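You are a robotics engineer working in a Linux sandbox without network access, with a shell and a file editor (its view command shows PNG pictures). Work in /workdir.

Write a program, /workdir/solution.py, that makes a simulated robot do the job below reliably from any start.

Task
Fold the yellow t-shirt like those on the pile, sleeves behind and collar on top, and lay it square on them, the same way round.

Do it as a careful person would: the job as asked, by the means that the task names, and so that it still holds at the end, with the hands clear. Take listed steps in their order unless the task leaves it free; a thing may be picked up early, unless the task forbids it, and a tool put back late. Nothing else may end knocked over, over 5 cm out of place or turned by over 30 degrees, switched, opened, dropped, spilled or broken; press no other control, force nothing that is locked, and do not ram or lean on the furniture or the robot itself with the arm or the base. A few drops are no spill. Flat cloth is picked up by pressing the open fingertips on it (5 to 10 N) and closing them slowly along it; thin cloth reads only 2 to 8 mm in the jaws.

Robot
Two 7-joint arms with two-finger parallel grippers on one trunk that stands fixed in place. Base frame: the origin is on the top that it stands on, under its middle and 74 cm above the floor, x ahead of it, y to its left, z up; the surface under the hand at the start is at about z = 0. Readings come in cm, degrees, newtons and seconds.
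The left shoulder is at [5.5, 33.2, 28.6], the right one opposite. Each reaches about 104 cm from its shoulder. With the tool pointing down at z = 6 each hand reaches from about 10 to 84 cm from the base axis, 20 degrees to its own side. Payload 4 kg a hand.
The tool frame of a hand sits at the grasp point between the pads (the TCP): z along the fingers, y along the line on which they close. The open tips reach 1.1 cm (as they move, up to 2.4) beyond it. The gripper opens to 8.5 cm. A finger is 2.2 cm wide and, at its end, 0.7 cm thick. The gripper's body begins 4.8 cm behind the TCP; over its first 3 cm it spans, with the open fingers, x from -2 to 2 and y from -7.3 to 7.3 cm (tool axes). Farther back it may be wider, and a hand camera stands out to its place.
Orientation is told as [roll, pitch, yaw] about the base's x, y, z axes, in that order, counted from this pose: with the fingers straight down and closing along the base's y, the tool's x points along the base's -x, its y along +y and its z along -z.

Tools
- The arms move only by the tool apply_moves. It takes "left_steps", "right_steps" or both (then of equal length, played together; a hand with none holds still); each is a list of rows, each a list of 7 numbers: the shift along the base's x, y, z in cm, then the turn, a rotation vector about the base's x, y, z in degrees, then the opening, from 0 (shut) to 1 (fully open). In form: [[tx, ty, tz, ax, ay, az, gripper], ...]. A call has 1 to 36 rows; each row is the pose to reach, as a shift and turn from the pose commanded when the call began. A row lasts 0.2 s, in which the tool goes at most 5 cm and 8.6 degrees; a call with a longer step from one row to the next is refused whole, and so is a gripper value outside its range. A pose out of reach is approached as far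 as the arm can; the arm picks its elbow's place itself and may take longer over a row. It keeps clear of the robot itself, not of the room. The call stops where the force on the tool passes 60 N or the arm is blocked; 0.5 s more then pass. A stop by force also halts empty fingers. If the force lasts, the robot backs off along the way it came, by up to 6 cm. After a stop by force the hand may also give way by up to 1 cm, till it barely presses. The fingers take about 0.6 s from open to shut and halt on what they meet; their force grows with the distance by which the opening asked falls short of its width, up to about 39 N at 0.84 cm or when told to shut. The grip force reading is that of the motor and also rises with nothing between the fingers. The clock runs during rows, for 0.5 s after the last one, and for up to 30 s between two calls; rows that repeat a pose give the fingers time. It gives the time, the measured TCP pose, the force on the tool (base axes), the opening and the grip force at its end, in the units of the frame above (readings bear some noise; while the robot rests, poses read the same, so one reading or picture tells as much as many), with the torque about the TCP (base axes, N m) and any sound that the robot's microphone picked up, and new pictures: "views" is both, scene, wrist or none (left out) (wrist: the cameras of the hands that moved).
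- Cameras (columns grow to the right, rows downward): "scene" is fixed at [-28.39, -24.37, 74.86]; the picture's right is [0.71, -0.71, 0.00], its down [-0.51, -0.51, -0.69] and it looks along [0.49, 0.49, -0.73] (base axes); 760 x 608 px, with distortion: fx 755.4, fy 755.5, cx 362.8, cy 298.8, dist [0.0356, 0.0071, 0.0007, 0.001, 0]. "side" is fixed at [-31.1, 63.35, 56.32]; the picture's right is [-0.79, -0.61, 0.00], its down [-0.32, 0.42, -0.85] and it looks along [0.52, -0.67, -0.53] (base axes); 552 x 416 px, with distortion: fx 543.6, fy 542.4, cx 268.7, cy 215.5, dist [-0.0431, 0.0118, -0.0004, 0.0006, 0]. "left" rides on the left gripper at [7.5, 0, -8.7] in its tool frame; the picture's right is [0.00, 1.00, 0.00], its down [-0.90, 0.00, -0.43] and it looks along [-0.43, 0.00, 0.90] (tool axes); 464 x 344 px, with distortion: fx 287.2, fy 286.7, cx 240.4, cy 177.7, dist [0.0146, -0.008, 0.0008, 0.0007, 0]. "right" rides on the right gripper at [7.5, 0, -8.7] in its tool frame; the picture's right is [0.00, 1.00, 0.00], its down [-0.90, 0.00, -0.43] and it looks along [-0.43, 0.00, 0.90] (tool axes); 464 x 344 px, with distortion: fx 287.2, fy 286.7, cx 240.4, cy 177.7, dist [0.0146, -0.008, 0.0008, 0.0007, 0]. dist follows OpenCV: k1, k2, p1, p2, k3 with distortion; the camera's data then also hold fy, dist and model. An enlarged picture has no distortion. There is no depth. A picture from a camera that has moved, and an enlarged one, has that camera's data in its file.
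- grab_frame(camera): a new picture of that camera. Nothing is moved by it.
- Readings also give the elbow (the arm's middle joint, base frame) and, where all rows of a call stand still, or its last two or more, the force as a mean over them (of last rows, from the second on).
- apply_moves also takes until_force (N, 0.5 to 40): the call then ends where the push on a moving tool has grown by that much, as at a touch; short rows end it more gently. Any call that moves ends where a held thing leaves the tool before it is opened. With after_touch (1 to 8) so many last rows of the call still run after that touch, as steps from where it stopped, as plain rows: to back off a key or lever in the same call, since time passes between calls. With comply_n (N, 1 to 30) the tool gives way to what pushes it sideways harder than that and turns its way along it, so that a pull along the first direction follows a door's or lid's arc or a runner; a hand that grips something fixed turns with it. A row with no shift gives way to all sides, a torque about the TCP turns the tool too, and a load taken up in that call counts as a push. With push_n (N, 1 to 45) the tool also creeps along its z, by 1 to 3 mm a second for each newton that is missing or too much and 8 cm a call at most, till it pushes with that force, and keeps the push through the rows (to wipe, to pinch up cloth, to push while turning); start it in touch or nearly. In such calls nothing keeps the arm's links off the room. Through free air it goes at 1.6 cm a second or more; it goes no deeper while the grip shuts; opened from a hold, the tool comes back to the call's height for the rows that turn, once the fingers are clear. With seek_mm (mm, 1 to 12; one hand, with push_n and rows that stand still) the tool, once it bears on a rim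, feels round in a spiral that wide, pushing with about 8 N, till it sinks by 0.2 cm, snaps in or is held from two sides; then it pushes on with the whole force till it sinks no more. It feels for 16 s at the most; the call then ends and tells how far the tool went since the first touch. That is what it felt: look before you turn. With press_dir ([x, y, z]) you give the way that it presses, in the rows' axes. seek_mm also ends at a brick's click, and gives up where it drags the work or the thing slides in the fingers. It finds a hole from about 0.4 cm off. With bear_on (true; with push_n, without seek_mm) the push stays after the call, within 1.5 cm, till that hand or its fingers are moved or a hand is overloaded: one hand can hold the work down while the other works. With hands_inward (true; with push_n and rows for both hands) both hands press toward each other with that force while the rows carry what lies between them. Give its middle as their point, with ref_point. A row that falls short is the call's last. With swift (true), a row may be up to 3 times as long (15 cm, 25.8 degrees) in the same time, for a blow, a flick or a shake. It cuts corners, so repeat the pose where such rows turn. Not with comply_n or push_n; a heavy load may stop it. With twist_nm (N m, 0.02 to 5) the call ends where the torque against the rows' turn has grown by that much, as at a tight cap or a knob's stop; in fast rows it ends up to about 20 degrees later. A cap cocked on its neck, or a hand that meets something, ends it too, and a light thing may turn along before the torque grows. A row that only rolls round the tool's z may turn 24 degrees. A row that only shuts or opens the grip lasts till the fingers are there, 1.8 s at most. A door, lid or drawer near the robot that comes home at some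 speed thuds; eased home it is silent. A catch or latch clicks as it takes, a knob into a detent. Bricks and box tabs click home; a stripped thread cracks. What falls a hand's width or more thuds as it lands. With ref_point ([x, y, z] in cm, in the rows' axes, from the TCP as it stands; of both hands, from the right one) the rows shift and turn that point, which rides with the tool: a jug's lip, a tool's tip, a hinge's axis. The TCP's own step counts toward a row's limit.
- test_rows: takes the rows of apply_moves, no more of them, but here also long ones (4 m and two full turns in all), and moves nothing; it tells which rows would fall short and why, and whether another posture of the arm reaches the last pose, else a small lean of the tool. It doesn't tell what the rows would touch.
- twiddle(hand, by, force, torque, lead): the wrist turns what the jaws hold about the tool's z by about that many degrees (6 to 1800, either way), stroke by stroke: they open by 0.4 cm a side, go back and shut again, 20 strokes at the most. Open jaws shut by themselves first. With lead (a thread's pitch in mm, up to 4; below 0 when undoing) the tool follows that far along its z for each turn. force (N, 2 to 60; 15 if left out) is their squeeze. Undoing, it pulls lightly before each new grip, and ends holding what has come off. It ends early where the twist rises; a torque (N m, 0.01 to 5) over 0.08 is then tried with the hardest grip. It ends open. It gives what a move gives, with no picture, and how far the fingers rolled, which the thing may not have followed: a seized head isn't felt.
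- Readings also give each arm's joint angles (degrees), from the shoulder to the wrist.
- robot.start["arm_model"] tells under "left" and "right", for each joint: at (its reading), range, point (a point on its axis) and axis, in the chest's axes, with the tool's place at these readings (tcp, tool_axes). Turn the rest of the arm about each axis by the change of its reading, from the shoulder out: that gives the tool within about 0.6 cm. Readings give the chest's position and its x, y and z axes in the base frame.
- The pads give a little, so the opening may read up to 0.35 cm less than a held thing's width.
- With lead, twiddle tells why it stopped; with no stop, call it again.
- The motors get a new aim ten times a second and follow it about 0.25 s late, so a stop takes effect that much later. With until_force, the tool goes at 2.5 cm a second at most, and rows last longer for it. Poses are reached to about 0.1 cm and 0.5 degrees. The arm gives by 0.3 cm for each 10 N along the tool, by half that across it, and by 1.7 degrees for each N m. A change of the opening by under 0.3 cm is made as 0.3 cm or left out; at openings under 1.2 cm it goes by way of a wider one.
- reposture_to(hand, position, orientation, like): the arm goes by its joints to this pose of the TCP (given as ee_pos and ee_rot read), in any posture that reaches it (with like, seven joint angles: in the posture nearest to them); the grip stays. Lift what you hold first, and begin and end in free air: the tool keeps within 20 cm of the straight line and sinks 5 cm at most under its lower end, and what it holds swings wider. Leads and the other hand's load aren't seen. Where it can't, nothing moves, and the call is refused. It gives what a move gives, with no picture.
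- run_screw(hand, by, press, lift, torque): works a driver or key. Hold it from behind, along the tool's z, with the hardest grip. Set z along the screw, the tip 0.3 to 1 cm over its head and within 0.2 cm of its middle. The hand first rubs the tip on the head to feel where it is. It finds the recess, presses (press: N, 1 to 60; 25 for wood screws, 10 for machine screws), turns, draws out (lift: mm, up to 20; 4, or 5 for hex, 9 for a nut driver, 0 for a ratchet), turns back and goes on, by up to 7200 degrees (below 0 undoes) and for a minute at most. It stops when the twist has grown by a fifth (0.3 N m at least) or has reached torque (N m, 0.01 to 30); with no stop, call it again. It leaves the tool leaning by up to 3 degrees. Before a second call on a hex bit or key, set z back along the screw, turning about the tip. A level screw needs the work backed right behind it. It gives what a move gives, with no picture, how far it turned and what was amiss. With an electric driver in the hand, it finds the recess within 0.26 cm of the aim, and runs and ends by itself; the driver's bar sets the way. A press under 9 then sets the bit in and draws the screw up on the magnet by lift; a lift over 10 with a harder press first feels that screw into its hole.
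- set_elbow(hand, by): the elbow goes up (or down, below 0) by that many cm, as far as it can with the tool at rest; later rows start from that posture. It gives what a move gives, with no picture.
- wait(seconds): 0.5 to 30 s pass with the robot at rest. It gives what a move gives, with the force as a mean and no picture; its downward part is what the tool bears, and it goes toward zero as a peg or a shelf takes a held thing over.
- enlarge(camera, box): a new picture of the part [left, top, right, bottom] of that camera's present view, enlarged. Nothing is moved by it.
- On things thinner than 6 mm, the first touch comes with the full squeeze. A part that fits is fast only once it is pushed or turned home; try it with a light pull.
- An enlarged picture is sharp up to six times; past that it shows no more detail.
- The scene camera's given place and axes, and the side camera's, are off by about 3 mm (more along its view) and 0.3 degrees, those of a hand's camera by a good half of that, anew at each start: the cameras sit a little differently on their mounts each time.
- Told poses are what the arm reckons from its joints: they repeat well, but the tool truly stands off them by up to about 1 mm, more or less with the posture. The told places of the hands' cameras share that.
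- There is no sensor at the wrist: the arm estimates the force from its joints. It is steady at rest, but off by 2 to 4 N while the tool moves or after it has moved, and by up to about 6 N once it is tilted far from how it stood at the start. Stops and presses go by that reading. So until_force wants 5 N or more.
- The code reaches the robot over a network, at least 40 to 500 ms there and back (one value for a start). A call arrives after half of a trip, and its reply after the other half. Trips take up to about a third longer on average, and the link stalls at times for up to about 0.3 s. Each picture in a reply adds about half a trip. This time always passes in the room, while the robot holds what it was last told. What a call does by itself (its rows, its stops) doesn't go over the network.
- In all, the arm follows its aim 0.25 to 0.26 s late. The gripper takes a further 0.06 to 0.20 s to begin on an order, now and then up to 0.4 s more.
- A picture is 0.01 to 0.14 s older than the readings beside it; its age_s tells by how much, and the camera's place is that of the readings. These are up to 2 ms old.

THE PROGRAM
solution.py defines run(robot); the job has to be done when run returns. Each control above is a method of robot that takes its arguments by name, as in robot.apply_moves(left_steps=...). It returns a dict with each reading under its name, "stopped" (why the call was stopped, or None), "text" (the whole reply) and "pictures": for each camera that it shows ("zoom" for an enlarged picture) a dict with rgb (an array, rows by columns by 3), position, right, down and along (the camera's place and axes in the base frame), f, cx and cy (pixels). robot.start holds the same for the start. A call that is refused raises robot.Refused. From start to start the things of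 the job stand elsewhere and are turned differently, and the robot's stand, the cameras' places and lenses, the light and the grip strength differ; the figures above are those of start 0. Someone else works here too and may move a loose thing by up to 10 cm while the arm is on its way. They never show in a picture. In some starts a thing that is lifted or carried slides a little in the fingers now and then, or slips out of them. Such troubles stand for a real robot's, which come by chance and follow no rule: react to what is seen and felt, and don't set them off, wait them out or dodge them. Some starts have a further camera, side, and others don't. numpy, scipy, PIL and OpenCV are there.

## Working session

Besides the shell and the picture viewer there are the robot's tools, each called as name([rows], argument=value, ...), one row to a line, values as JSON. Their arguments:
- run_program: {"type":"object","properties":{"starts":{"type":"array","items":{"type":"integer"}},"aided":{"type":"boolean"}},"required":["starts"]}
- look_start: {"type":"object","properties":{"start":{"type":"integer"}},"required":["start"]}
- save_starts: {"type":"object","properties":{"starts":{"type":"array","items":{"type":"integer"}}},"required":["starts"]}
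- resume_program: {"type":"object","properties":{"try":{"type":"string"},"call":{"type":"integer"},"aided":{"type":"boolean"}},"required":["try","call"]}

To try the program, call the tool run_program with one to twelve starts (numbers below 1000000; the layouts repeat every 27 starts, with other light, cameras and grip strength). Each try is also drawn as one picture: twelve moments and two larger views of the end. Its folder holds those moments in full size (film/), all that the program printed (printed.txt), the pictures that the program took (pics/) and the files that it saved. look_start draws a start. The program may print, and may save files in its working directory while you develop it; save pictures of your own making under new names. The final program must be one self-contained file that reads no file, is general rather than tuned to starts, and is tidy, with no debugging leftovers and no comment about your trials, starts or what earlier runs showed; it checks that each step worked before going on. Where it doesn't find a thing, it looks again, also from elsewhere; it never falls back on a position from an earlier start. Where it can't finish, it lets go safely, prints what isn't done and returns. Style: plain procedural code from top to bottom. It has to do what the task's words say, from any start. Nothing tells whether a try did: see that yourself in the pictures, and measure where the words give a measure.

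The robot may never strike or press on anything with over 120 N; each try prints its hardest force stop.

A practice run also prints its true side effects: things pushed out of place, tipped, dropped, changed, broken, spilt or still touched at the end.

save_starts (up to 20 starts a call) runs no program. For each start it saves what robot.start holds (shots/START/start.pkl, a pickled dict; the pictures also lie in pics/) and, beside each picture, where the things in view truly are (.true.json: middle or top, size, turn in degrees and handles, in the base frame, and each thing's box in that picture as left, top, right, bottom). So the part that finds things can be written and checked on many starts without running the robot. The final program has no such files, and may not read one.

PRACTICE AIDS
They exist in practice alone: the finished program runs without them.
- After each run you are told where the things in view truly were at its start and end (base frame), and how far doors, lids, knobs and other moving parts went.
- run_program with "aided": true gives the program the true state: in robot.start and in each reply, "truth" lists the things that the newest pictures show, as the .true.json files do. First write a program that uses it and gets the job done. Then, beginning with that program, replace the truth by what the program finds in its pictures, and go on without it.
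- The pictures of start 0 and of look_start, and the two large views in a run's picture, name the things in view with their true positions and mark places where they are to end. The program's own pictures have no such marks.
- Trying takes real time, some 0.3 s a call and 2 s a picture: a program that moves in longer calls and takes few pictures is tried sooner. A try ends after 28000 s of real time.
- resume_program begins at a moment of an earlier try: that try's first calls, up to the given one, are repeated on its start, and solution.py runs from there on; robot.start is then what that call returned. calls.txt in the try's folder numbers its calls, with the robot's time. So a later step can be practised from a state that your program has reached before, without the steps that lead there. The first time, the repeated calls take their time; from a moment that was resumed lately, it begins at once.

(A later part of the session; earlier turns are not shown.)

View /tmp/v1.png

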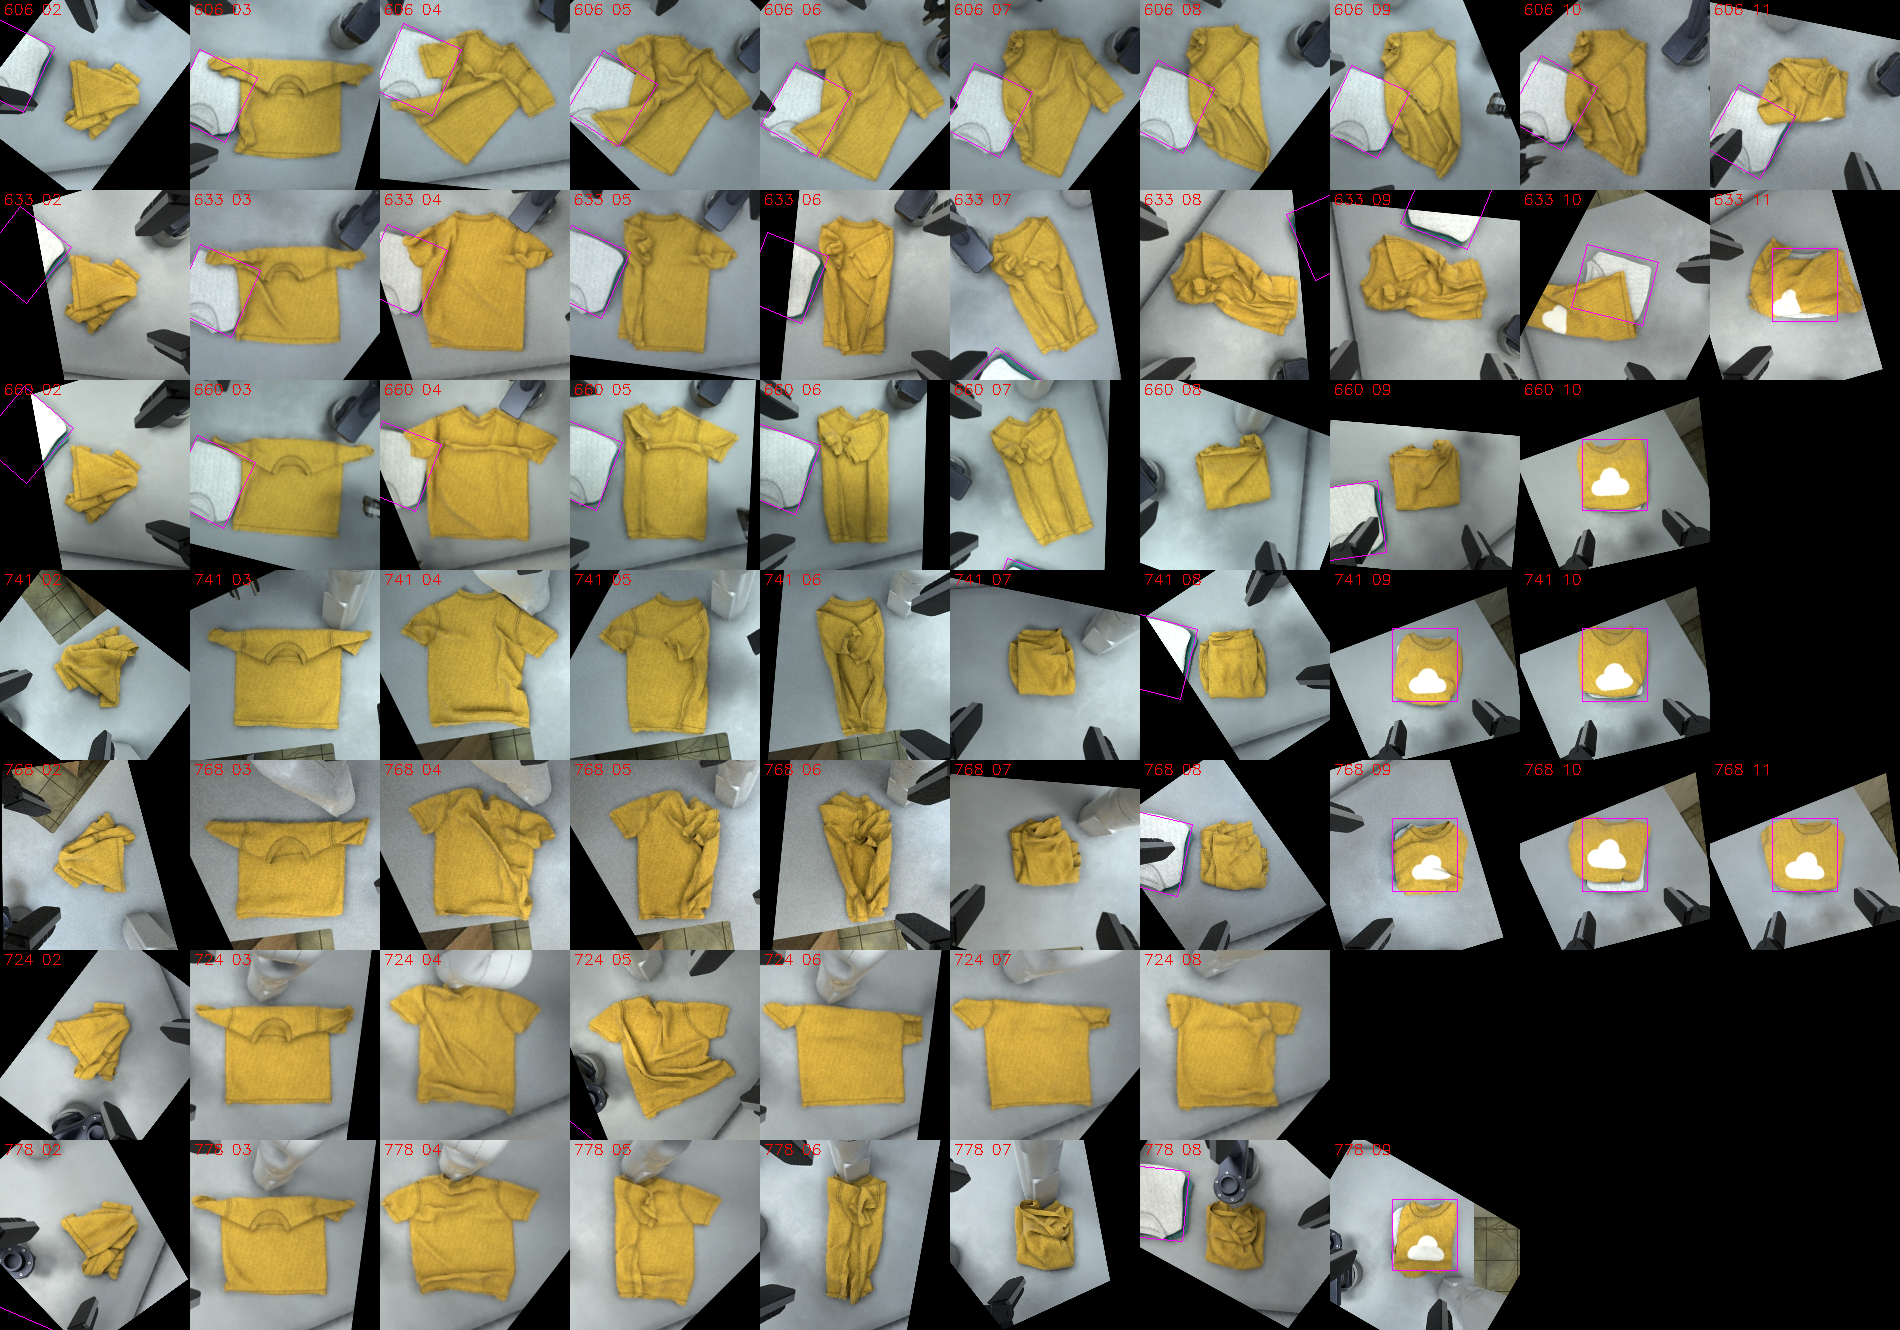

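View /tmp/v2.png

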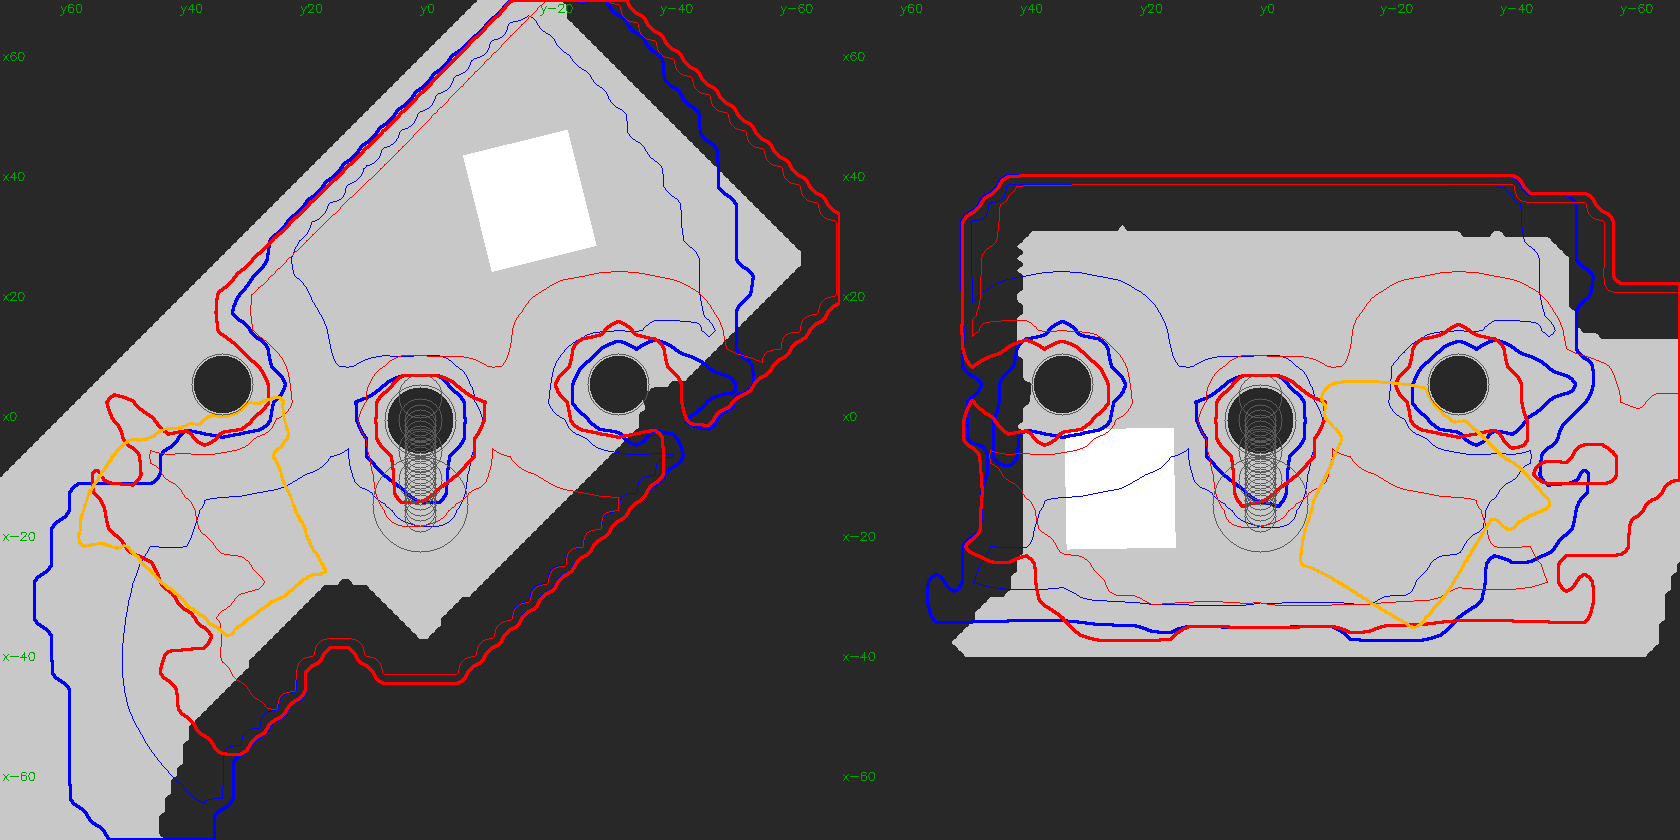

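```bash
cd /workdir && export OMP_NUM_THREADS=1 OPENBLAS_NUM_THREADS=1 && grep -E "===|] plan|carried|reach|spread size|laid|slide|neck|stack|RESULT" runs/036_start801/log.txt | grep -v "every row" | cut -c1-190; for d in runs/035_start* runs/036_start*; do s=${d##*start}; echo "$s L$((s%27)) $(grep -h -E '=== half' $d/log.txt | cut -d']' -f2- | tr -s ' ') $(grep -h RESULT $d/log.txt | head -1 | cut -d']' -f2- | tr -s ' ')"; done; python dev/states.py 036 '4:8' 52 440 1 801 803
```

```text
[146s t=122.8] plan 1.3 {'left': ([-18.7, 25.5, 6.0], [0.09, 0.15, -0.98], 150)} 
[918s t=176.6] reach 1000.0 
[938s t=176.6] slide plan 31.8 3.4 [ -7. -15.   0.] [-23. -25. -30.] 3.3 
[938s t=176.6] plan 1.9 {'left': ([-6.5, -15.2, 1.0], [0.0, 0.0, -1.0], 120)} 
[1061s t=236.4] reach 30.9 
[1082s t=236.4] slide plan 31.8 3.3 [-21. -25.   0.] [-23. -19.   0.] 13.2 
[1082s t=236.4] plan 1.1 {'right': ([-21.4, -25.1, 1.0], [0.09, -0.15, -0.98], 30)} 
[1203s t=304.3] reach 28.8 
[1203s t=304.3] === lay 0.79 
[1204s t=304.3] plan 28.8 {'left': ([-24.5, -8.6, 0.1], [0.0, 0.0, -1.0], 0), 'right': ([-25.3, -30.5, 0.1], [0.17, -0.04, -0.98], 150)} 
[1410s t=350.9] carried True 11 11 
[1442s t=377.7] laid 27.5 41.2 print 0 [3.6 0.5] 
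[1442s t=377.7] === spread [9.6 0.5] 3 
[1443s t=377.7] plan 36.7 {'left': ([-18.5, -5.1, 0.1], [0.16, 0.08, -0.98], 150), 'right': ([-32.8, -25.5, 0.1], [0.0, 0.0, -1.0], 0)} 
[1616s t=417.1] carried True 10 10 
[1640s t=438.2] spread size [36.5 38.2] [0.4 1.4] True ahead 0.3 
[1640s t=438.2] neck [36.8  0.6] 
[1640s t=438.2] === side 1 [8.9 6.6] 2 
[1640s t=438.2] plan 10.8 {'left': ([-1.0, -10.5, 0.1], [-0.29, 0.18, -0.94], 0), 'right': ([-26.0, 0.9, 0.1], [0.0, 0.0, -1.0], 0)} 
[1762s t=468.5] carried True 6 6 
[1786s t=490.3] neck [37.9 -0.5] 
[1786s t=490.3] reached [6.  6.5 6.8 6.9 7.  7.1 7.1 7.2 7.2 7.3 7.3 7.2 7.2 7.2 7.3 7.4] 
[1786s t=490.3] neck [37.9 -0.4] 
[1786s t=490.3] === side -1 [9.7 6.6] 2 
[1786s t=490.3] plan 15.9 {'right': ([-22.0, -41.0, 0.1], [0.15, -0.09, -0.98], 0), 'left': ([-37.4, -22.4, 0.1], [0.0, 0.0, -1.0], 0)} 
[1875s t=508.6] carried True 6 6 
[1890s t=521.8] neck [37.5  0.3] 
[1890s t=521.8] reached [7.5 7.7 7.8 7.9 7.8 8.2 8.3 8.4 8.4 8.5 8.5 8.4 8.4 8.6 8.6 8.6] 
[1890s t=521.8] reach 14.3 
[1890s t=521.8] === half [37.3 15.7] [13.7 14.4 14.8 14.9 15.1 15.3 15.3 15.3 15.4 15.6 15.9] 
[1890s t=521.8] plan 14.3 {'left': ([-31.4, -5.1, 0.1], [-0.19, -0.28, -0.94], 0), 'right': ([-36.5, -12.8, 0.1], [0.0, 0.0, -1.0], 0)} 
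[2016s t=554.4] carried True 6 6 
[2037s t=577.5] stack [18.4 16.2] 
[2037s t=577.5] reach 1000.0 
[2042s t=577.5] slide plan 12.4 6.0 [-12. -24.   0.] [-28.   6.  30.] 2.4 
[2042s t=577.5] plan 3.5 {'right': ([-12.1, -23.7, 1.0], [0.17, -0.3, -0.94], 30)} 
[2132s t=612.6] reach 6.8 
[2143s t=622.0] === transfer [18.2 15.7] 
[2143s t=622.0] plan 6.7 {'left': ([-35.5, 11.8, 0.3], [-0.01, -0.17, -0.98], 0), 'right': ([-35.7, 0.6, 0.3], [0.01, 0.17, -0.98], 0)} 
[2277s t=656.0] carried True 17 17 
[2309s t=688.9] RESULT [-1.2  0.5 -1.3 -1.3] 0 [19.5 15.5] out 0.5 
783 L0  === half [38. 17.5] [12.8 13.6 14. 14.3 14.5 15. 15.5 15.6 16.6 17.7 16.8]   RESULT [-0.3 -0.6 -0.7 0.7] -4 [19. 18.6] out 1.5 
784 L1  === half [38. 15.] [13.7 14.4 14.6 14.7 14.8 14.9 15. 14.9 14.9 14.9 15.1]   RESULT [ 0.2 -0.7 -0.1 -0.4] -2 [19.8 17.5] out 0.5 
785 L2  === half [36.8 17.1] [14.1 14.2 14.5 15.1 15.4 16. 16.4 16.9 17.4 17.1 16.8]   RESULT [ 0.4 0.6 0.2 -0.3] 1 [21.4 18.6] out 0.9 
786 L3  === half [37.9 16.6] [14.3 14.5 14.6 14.8 15.1 15.3 15.4 15.4 15.8 16.9 16.3]   RESULT [-1.2 0.5 0.1 0.1] 3 [19.5 18.5] out 0.7 
787 L4  
788 L5  === half [37. 16.6] [11.4 11.9 12.4 12.7 13.2 14. 14.8 15.3 15.6 16.6 16.7]   RESULT [ 0.1 -0.4 -0.6 -0.1] 2 [20.1 17.4] out 0.4 
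789 L6  === half [39. 16.9] [14.7 15.3 16. 16.6 16.8 16.8 16.8 16.8 16.8 16.9 16.9]   RESULT [ 0.1 -0.7 0.4 0.9] 0 [19.6 20.3] out 0.7 
790 L7  === half [36.9 16.8] [13.3 14.2 14.7 15. 15.5 15.9 16. 15.9 16.3 17. 16.9]   RESULT [-0.6 0.4 -1.2 0.1] -4 [19.9 17.1] out 0.3 
791 L8  === half [37.6 16. ] [14.3 15.2 15.4 15.6 15.6 15.6 15.5 15.4 15.5 15.9 16.2]   RESULT [ 0.2 -0.5 0.6 -0.3] 3 [19.8 18.8] out 0.6 
792 L9  === half [37.8 15.8] [12.9 13.5 13.7 14.2 14.7 15.2 15.6 15.7 15.9 16. 15.7]   RESULT [-0. 0.1 -0.6 -0.8] 1 [20.3 17. ] out 0.5 
793 L10  === half [37.7 15.5] [13.8 14.2 14.3 14.4 14.6 14.8 14.9 15.4 15.7 15.7 15.3]   RESULT [-1.1 0.1 -1.9 -0.4] -1 [19.2 16. ] out 0.4 
794 L11  === half [37. 17.3] [13.3 14.1 14.4 15. 15.2 15.6 16. 16.3 16.7 17.2 17.5]   RESULT [-0.6 -0.3 -0.6 -0. ] 1 [19.2 17.6] out 0.3 
795 L12  === half [37. 17.1] [11.8 13.9 16.2 15.3 15.9 16.3 16.7 17. 17.3 17.1 16.8]   RESULT [-0.5 2.1 1.2 -0.2] 8 [21.4 17.9] out 0.7 
796 L13  === half [38. 16.4] [13.3 13.7 14.3 14.6 14.7 15. 15.5 15.8 16.1 16.6 16.5]   RESULT [-0.1 -1.3 -0.8 -0.4] -3 [18.8 17.5] out 0.3 
797 L14  === half [37.8 17. ] [13.2 13.9 14.5 14.9 15.2 15.4 15.6 15.9 16.8 17.2 17. ]   RESULT [ 0.2 -1.2 -0.3 0.2] -2 [19. 18.4] out 0.6 
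798 L15  
799 L16  === half [37.3 16.2] [15.5 15.8 15.7 15.5 15.7 15.9 16. 16. 16.1 16.4 16.3]   RESULT [-0.2 0.5 -0.3 0.4] 1 [20.5 18.9] out 0.6 
800 L17  === half [37.3 16.9] [15.1 15.5 15.9 16.2 16.4 16.7 16.9 16.9 16.8 17. 17. ]   RESULT [-0.5 0. -0.6 0.1] 1 [20.1 18.1] out 0.5 
801 L18  === half [37.3 15.7] [13.7 14.4 14.8 14.9 15.1 15.3 15.3 15.3 15.4 15.6 15.9]   RESULT [-1.2 0.5 -1.3 -1.3] 0 [19.5 15.5] out 0.5 
802 L19  === half [36.4 18.4] [13.5 14. 14.9 15.5 15.6 16.3 17. 17.1 17.6 18.4 18.6]   RESULT [-0.4 0.1 0.8 -0.4] 3 [19.8 18.9] out 0.6 
803 L20  === half [37.9 16.9] [14.4 15.1 15.6 15.7 15.8 15.9 16.1 16.3 16.5 17.2 16.8]   RESULT [-0.5 0.3 0.1 -0.8] 0 [20.3 17.9] out 1.1 
804 L21  === half [38. 17.1] [13.5 14.4 15. 15.5 15.9 16. 16. 16.1 16.6 17.1 17.2]   RESULT [-0. -0.5 -0.3 -0. ] -1 [19.7 18.1] out 0.5 
805 L22  === half [35.4 17.1] [11.4 14.7 14.9 16.2 17.1 17.2 17. 16.8 16.8 17.3 16.6]   RESULT [ 0.5 2.5 -0.2 -0.5] 2 [23.3 17.7] out 0.9 
806 L23  === half [37.2 17.8] [14.1 14.4 14.8 15.2 15.5 15.9 16.4 16.7 17.2 17.9 17.6]   RESULT [-0.5 1. 0.2 -0.2] -2 [20.7 18.1] out 1.1 
```

View /workdir/dev/v.png

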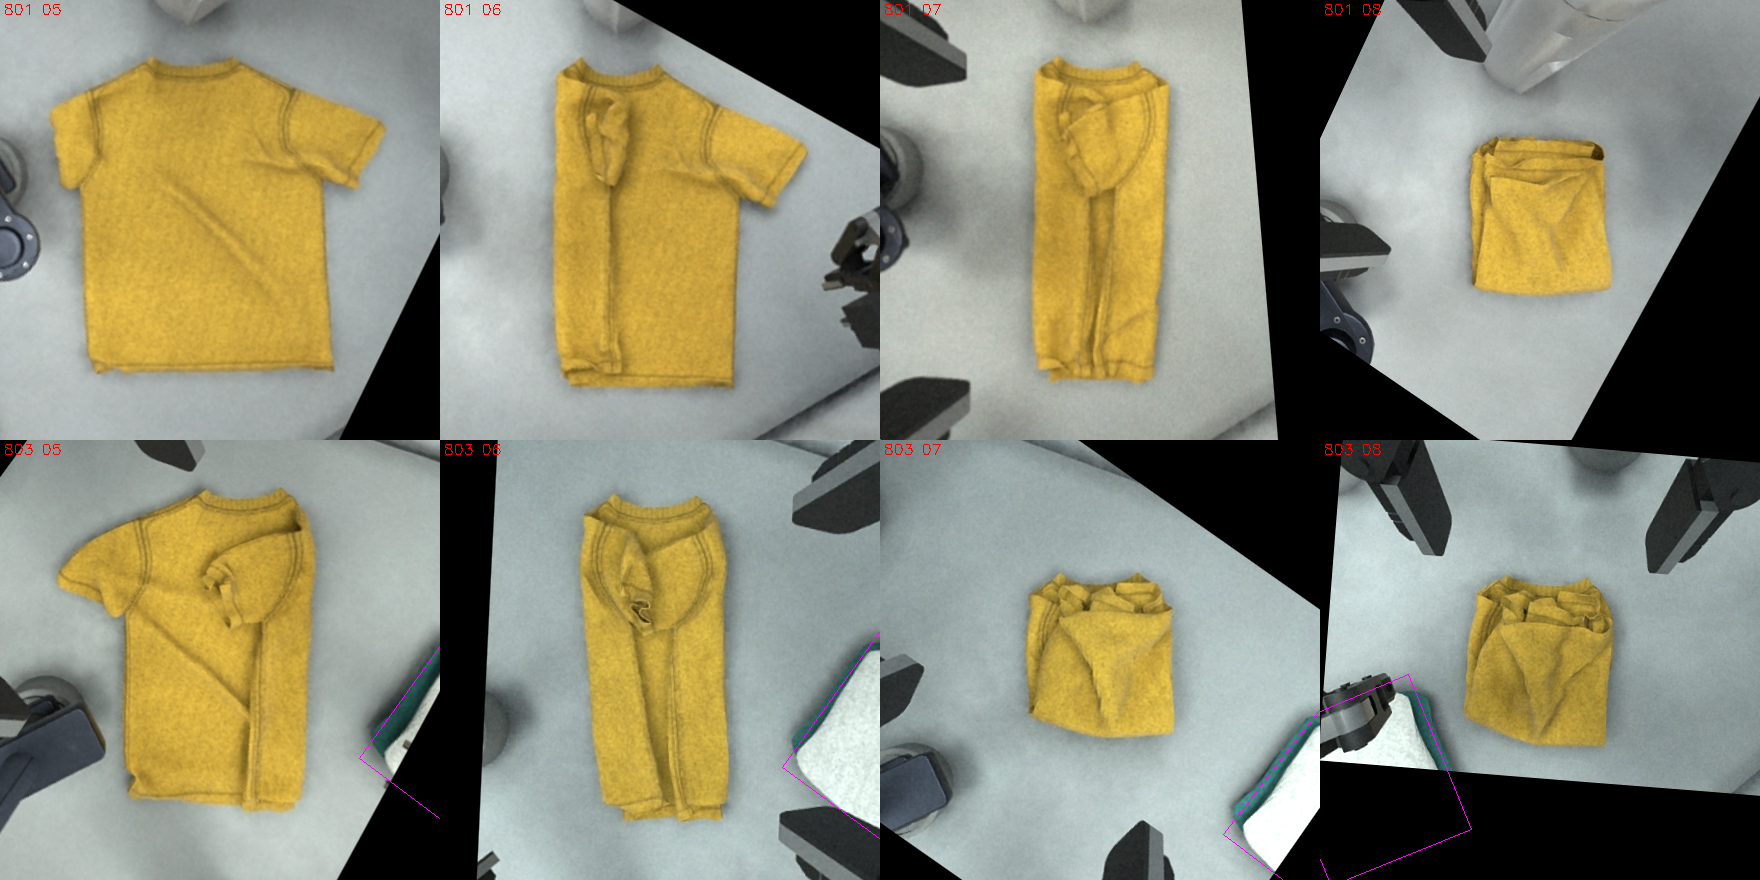

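```bash
cd /workdir && export OMP_NUM_THREADS=1 OPENBLAS_NUM_THREADS=1 && for s in 805 795 803; do echo "## $s"; awk '/=== half/{f=1} /carried/{if(f){print; exit}} f' runs/036_start$s/log.txt | grep -v -E "hop|own|test|move True" | cut -c1-170 | tail -12; done; python dev/states.py 036 '3:7' 48 440 1 805 795
```

```text
## 805
[1974s t=542.8] NO WAY {'left': ([134.0, 33.0, 6.0, 105.0, 13.0, 25.0, 143.0], [137.0, 33.0, 9.0, 105.0, 9.0, 24.0, 147.0]), 'right': ([121.0, 26.0, -40.0, 116.0, 9.0, 42
[1975s t=542.8] plan 32.4 {'left': ([-25.3, -11.5, 0.1], [-0.12, -0.49, -0.87], 15), 'right': ([-30.0, -19.4, 0.1], [-0.08, -0.15, -0.98], 0)} 
[2007s t=547.8] moved? 0.0 0.0 267.28000000000003 
     left [-25.09, -10.49, 2.77] [-0.1, -30.3, -104.0] F [0.2, 0.3, 6.5] open 3.25 [149, 45, 22, 118, -6, -7, 154]
     right [-29.82, -19.1, 2.77] [-0.2, 10.1, 61.1] F [0.0, -0.8, 7.5] open 3.19 [141, 38, -13, 119, -5, 24, 95]
     left [-25.01, -10.56, 2.85] [-0.2, -30.5, -104.0] F [1.0, -0.1, 5.7] open 0.2 [149, 45, 21, 118, -6, -7, 154]
     right [-29.82, -19.1, 2.8] [0.3, 9.8, 61.2] F [1.1, -2.6, 3.2] open 0.29 [142, 38, -13, 119, -5, 23, 94]
     left [-1.06, -23.7, 4.04] [36.3, -20.1, -110.7] F [0.6, -0.8, -0.1] open 0.17 [142, 57, 40, 102, 22, 17, 143]
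     right [-6.08, -32.3, 3.73] [-48.3, -1.1, 61.7] F [1.2, -3.8, 0.8] open 0.23 [154, 51, -9, 126, -1, 52, 79]
     left [2.03, -25.43, 12.55] [36.2, -20.1, -110.7] F [0.9, -1.7, -1.7] open 3.16 [139, 47, 43, 101, 17, 23, 158]
     right [-3.02, -34.07, 12.58] [-47.8, -1.1, 61.7] F [4.3, -2.8, -0.7] open 3.16 [153, 34, -12, 132, -4, 62, 78]
[2082s t=558.6] carried True 6 6 
## 795
[1981s t=479.5] plan 36.6 {'left': ([-34.2, 28.8, 0.1], [0.0, 0.0, -1.0], 150), 'right': ([-28.6, 21.5, 0.1], [-0.14, 0.48, -0.87], 165)} 
[2011s t=512.3] moved? 0.0 0.0 233.56000000000006 
     left [-34.2, 28.8, 2.66] [-0.2, 0.0, -88.4] F [-0.8, -0.2, 5.7] open 3.15 [158, 41, -22, 114, 30, 30, 67]
     right [-28.26, 20.47, 2.78] [0.1, -30.1, 106.9] F [0.5, -2.1, 3.4] open 3.15 [136, 50, 13, 99, 15, 4, 142]
     left [-34.21, 28.82, 2.73] [-0.2, 0.1, -88.4] F [0.2, 0.6, 6.6] open 0.23 [158, 41, -23, 114, 30, 30, 67]
     right [-28.24, 20.52, 2.83] [-0.2, -30.2, 107.0] F [0.7, -0.7, 3.4] open 0.19 [136, 50, 13, 99, 15, 5, 142]
     left [-8.4, 43.06, 4.24] [25.4, 19.4, -84.0] F [-0.7, -1.0, 1.2] open 0.23 [152, 44, -37, 140, 6, 26, 77]
     right [-3.8, 34.44, 3.93] [-46.5, -25.0, 117.7] F [0.7, -2.7, 0.6] open 0.19 [139, 67, 40, 84, 34, 24, 131]
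[2062s t=520.7] move False STOP stopped in row 3 (right hand): the arm was blocked (arm near the robot's body); the commanded pose is now the measured o
     left [-7.75, 43.47, 4.93] [25.3, 19.4, -84.1] F [-0.7, -0.5, -0.3] open 3.12 [152, 43, -38, 141, 5, 25, 77]
     right [-2.82, 34.9, 4.98] [-46.5, -25.0, 117.5] F [-1.1, -0.8, -1.4] open 3.19 [138, 66, 40, 84, 34, 24, 132]
[2062s t=520.7] carried True 6 6 
## 803
[1420s t=389.2] === half [37.9 16.9] [14.4 15.1 15.6 15.7 15.8 15.9 16.1 16.3 16.5 17.2 16.8] 
[1420s t=389.2] plan 10.0 {'left': ([12.6, -17.3, 0.1], [0.16, -0.07, -0.98], 0), 'right': ([20.9, -21.3, 0.1], [-0.31, 0.14, -0.94], 0)} 
[1433s t=400.7] moved? 0.0 0.0 262.9200000000001 
     left [12.14, -17.18, 2.81] [0.4, -10.0, -25.5] F [1.8, 1.0, 5.7] open 3.2 [92, 44, 5, 99, 10, 32, 109]
     right [21.53, -21.66, 2.92] [-0.4, -20.1, 155.0] F [0.6, 1.6, 18.4] open 3.24 [5, 35, -13, 141, -18, 20, -23]
     left [12.26, -17.15, 2.86] [0.4, -10.1, -25.5] F [2.2, 2.0, 5.7] open 0.2 [92, 44, 5, 100, 10, 32, 109]
     right [21.62, -21.66, 3.01] [-0.5, -20.0, 155.0] F [1.2, 1.5, 12.2] open 0.23 [5, 35, -13, 141, -18, 20, -23]
     left [24.44, 10.96, 4.06] [36.6, -12.1, -29.3] F [0.3, -2.0, 2.6] open 0.2 [97, 45, 20, 124, 27, 39, 101]
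     right [34.68, 7.19, 4.18] [-12.6, -18.9, 156.8] F [0.2, 1.7, -0.5] open 0.23 [32, 45, -14, 103, -24, 32, -46]
     left [25.94, 14.18, 12.54] [36.3, -12.1, -29.3] F [1.9, -1.0, 0.6] open 3.2 [96, 29, 23, 128, 30, 48, 107]
     right [36.08, 10.28, 12.5] [-12.5, -18.9, 156.9] F [-0.4, 0.8, -1.2] open 3.12 [36, 38, -10, 93, -22, 46, -54]
[1521s t=410.7] carried True 6 6 
```

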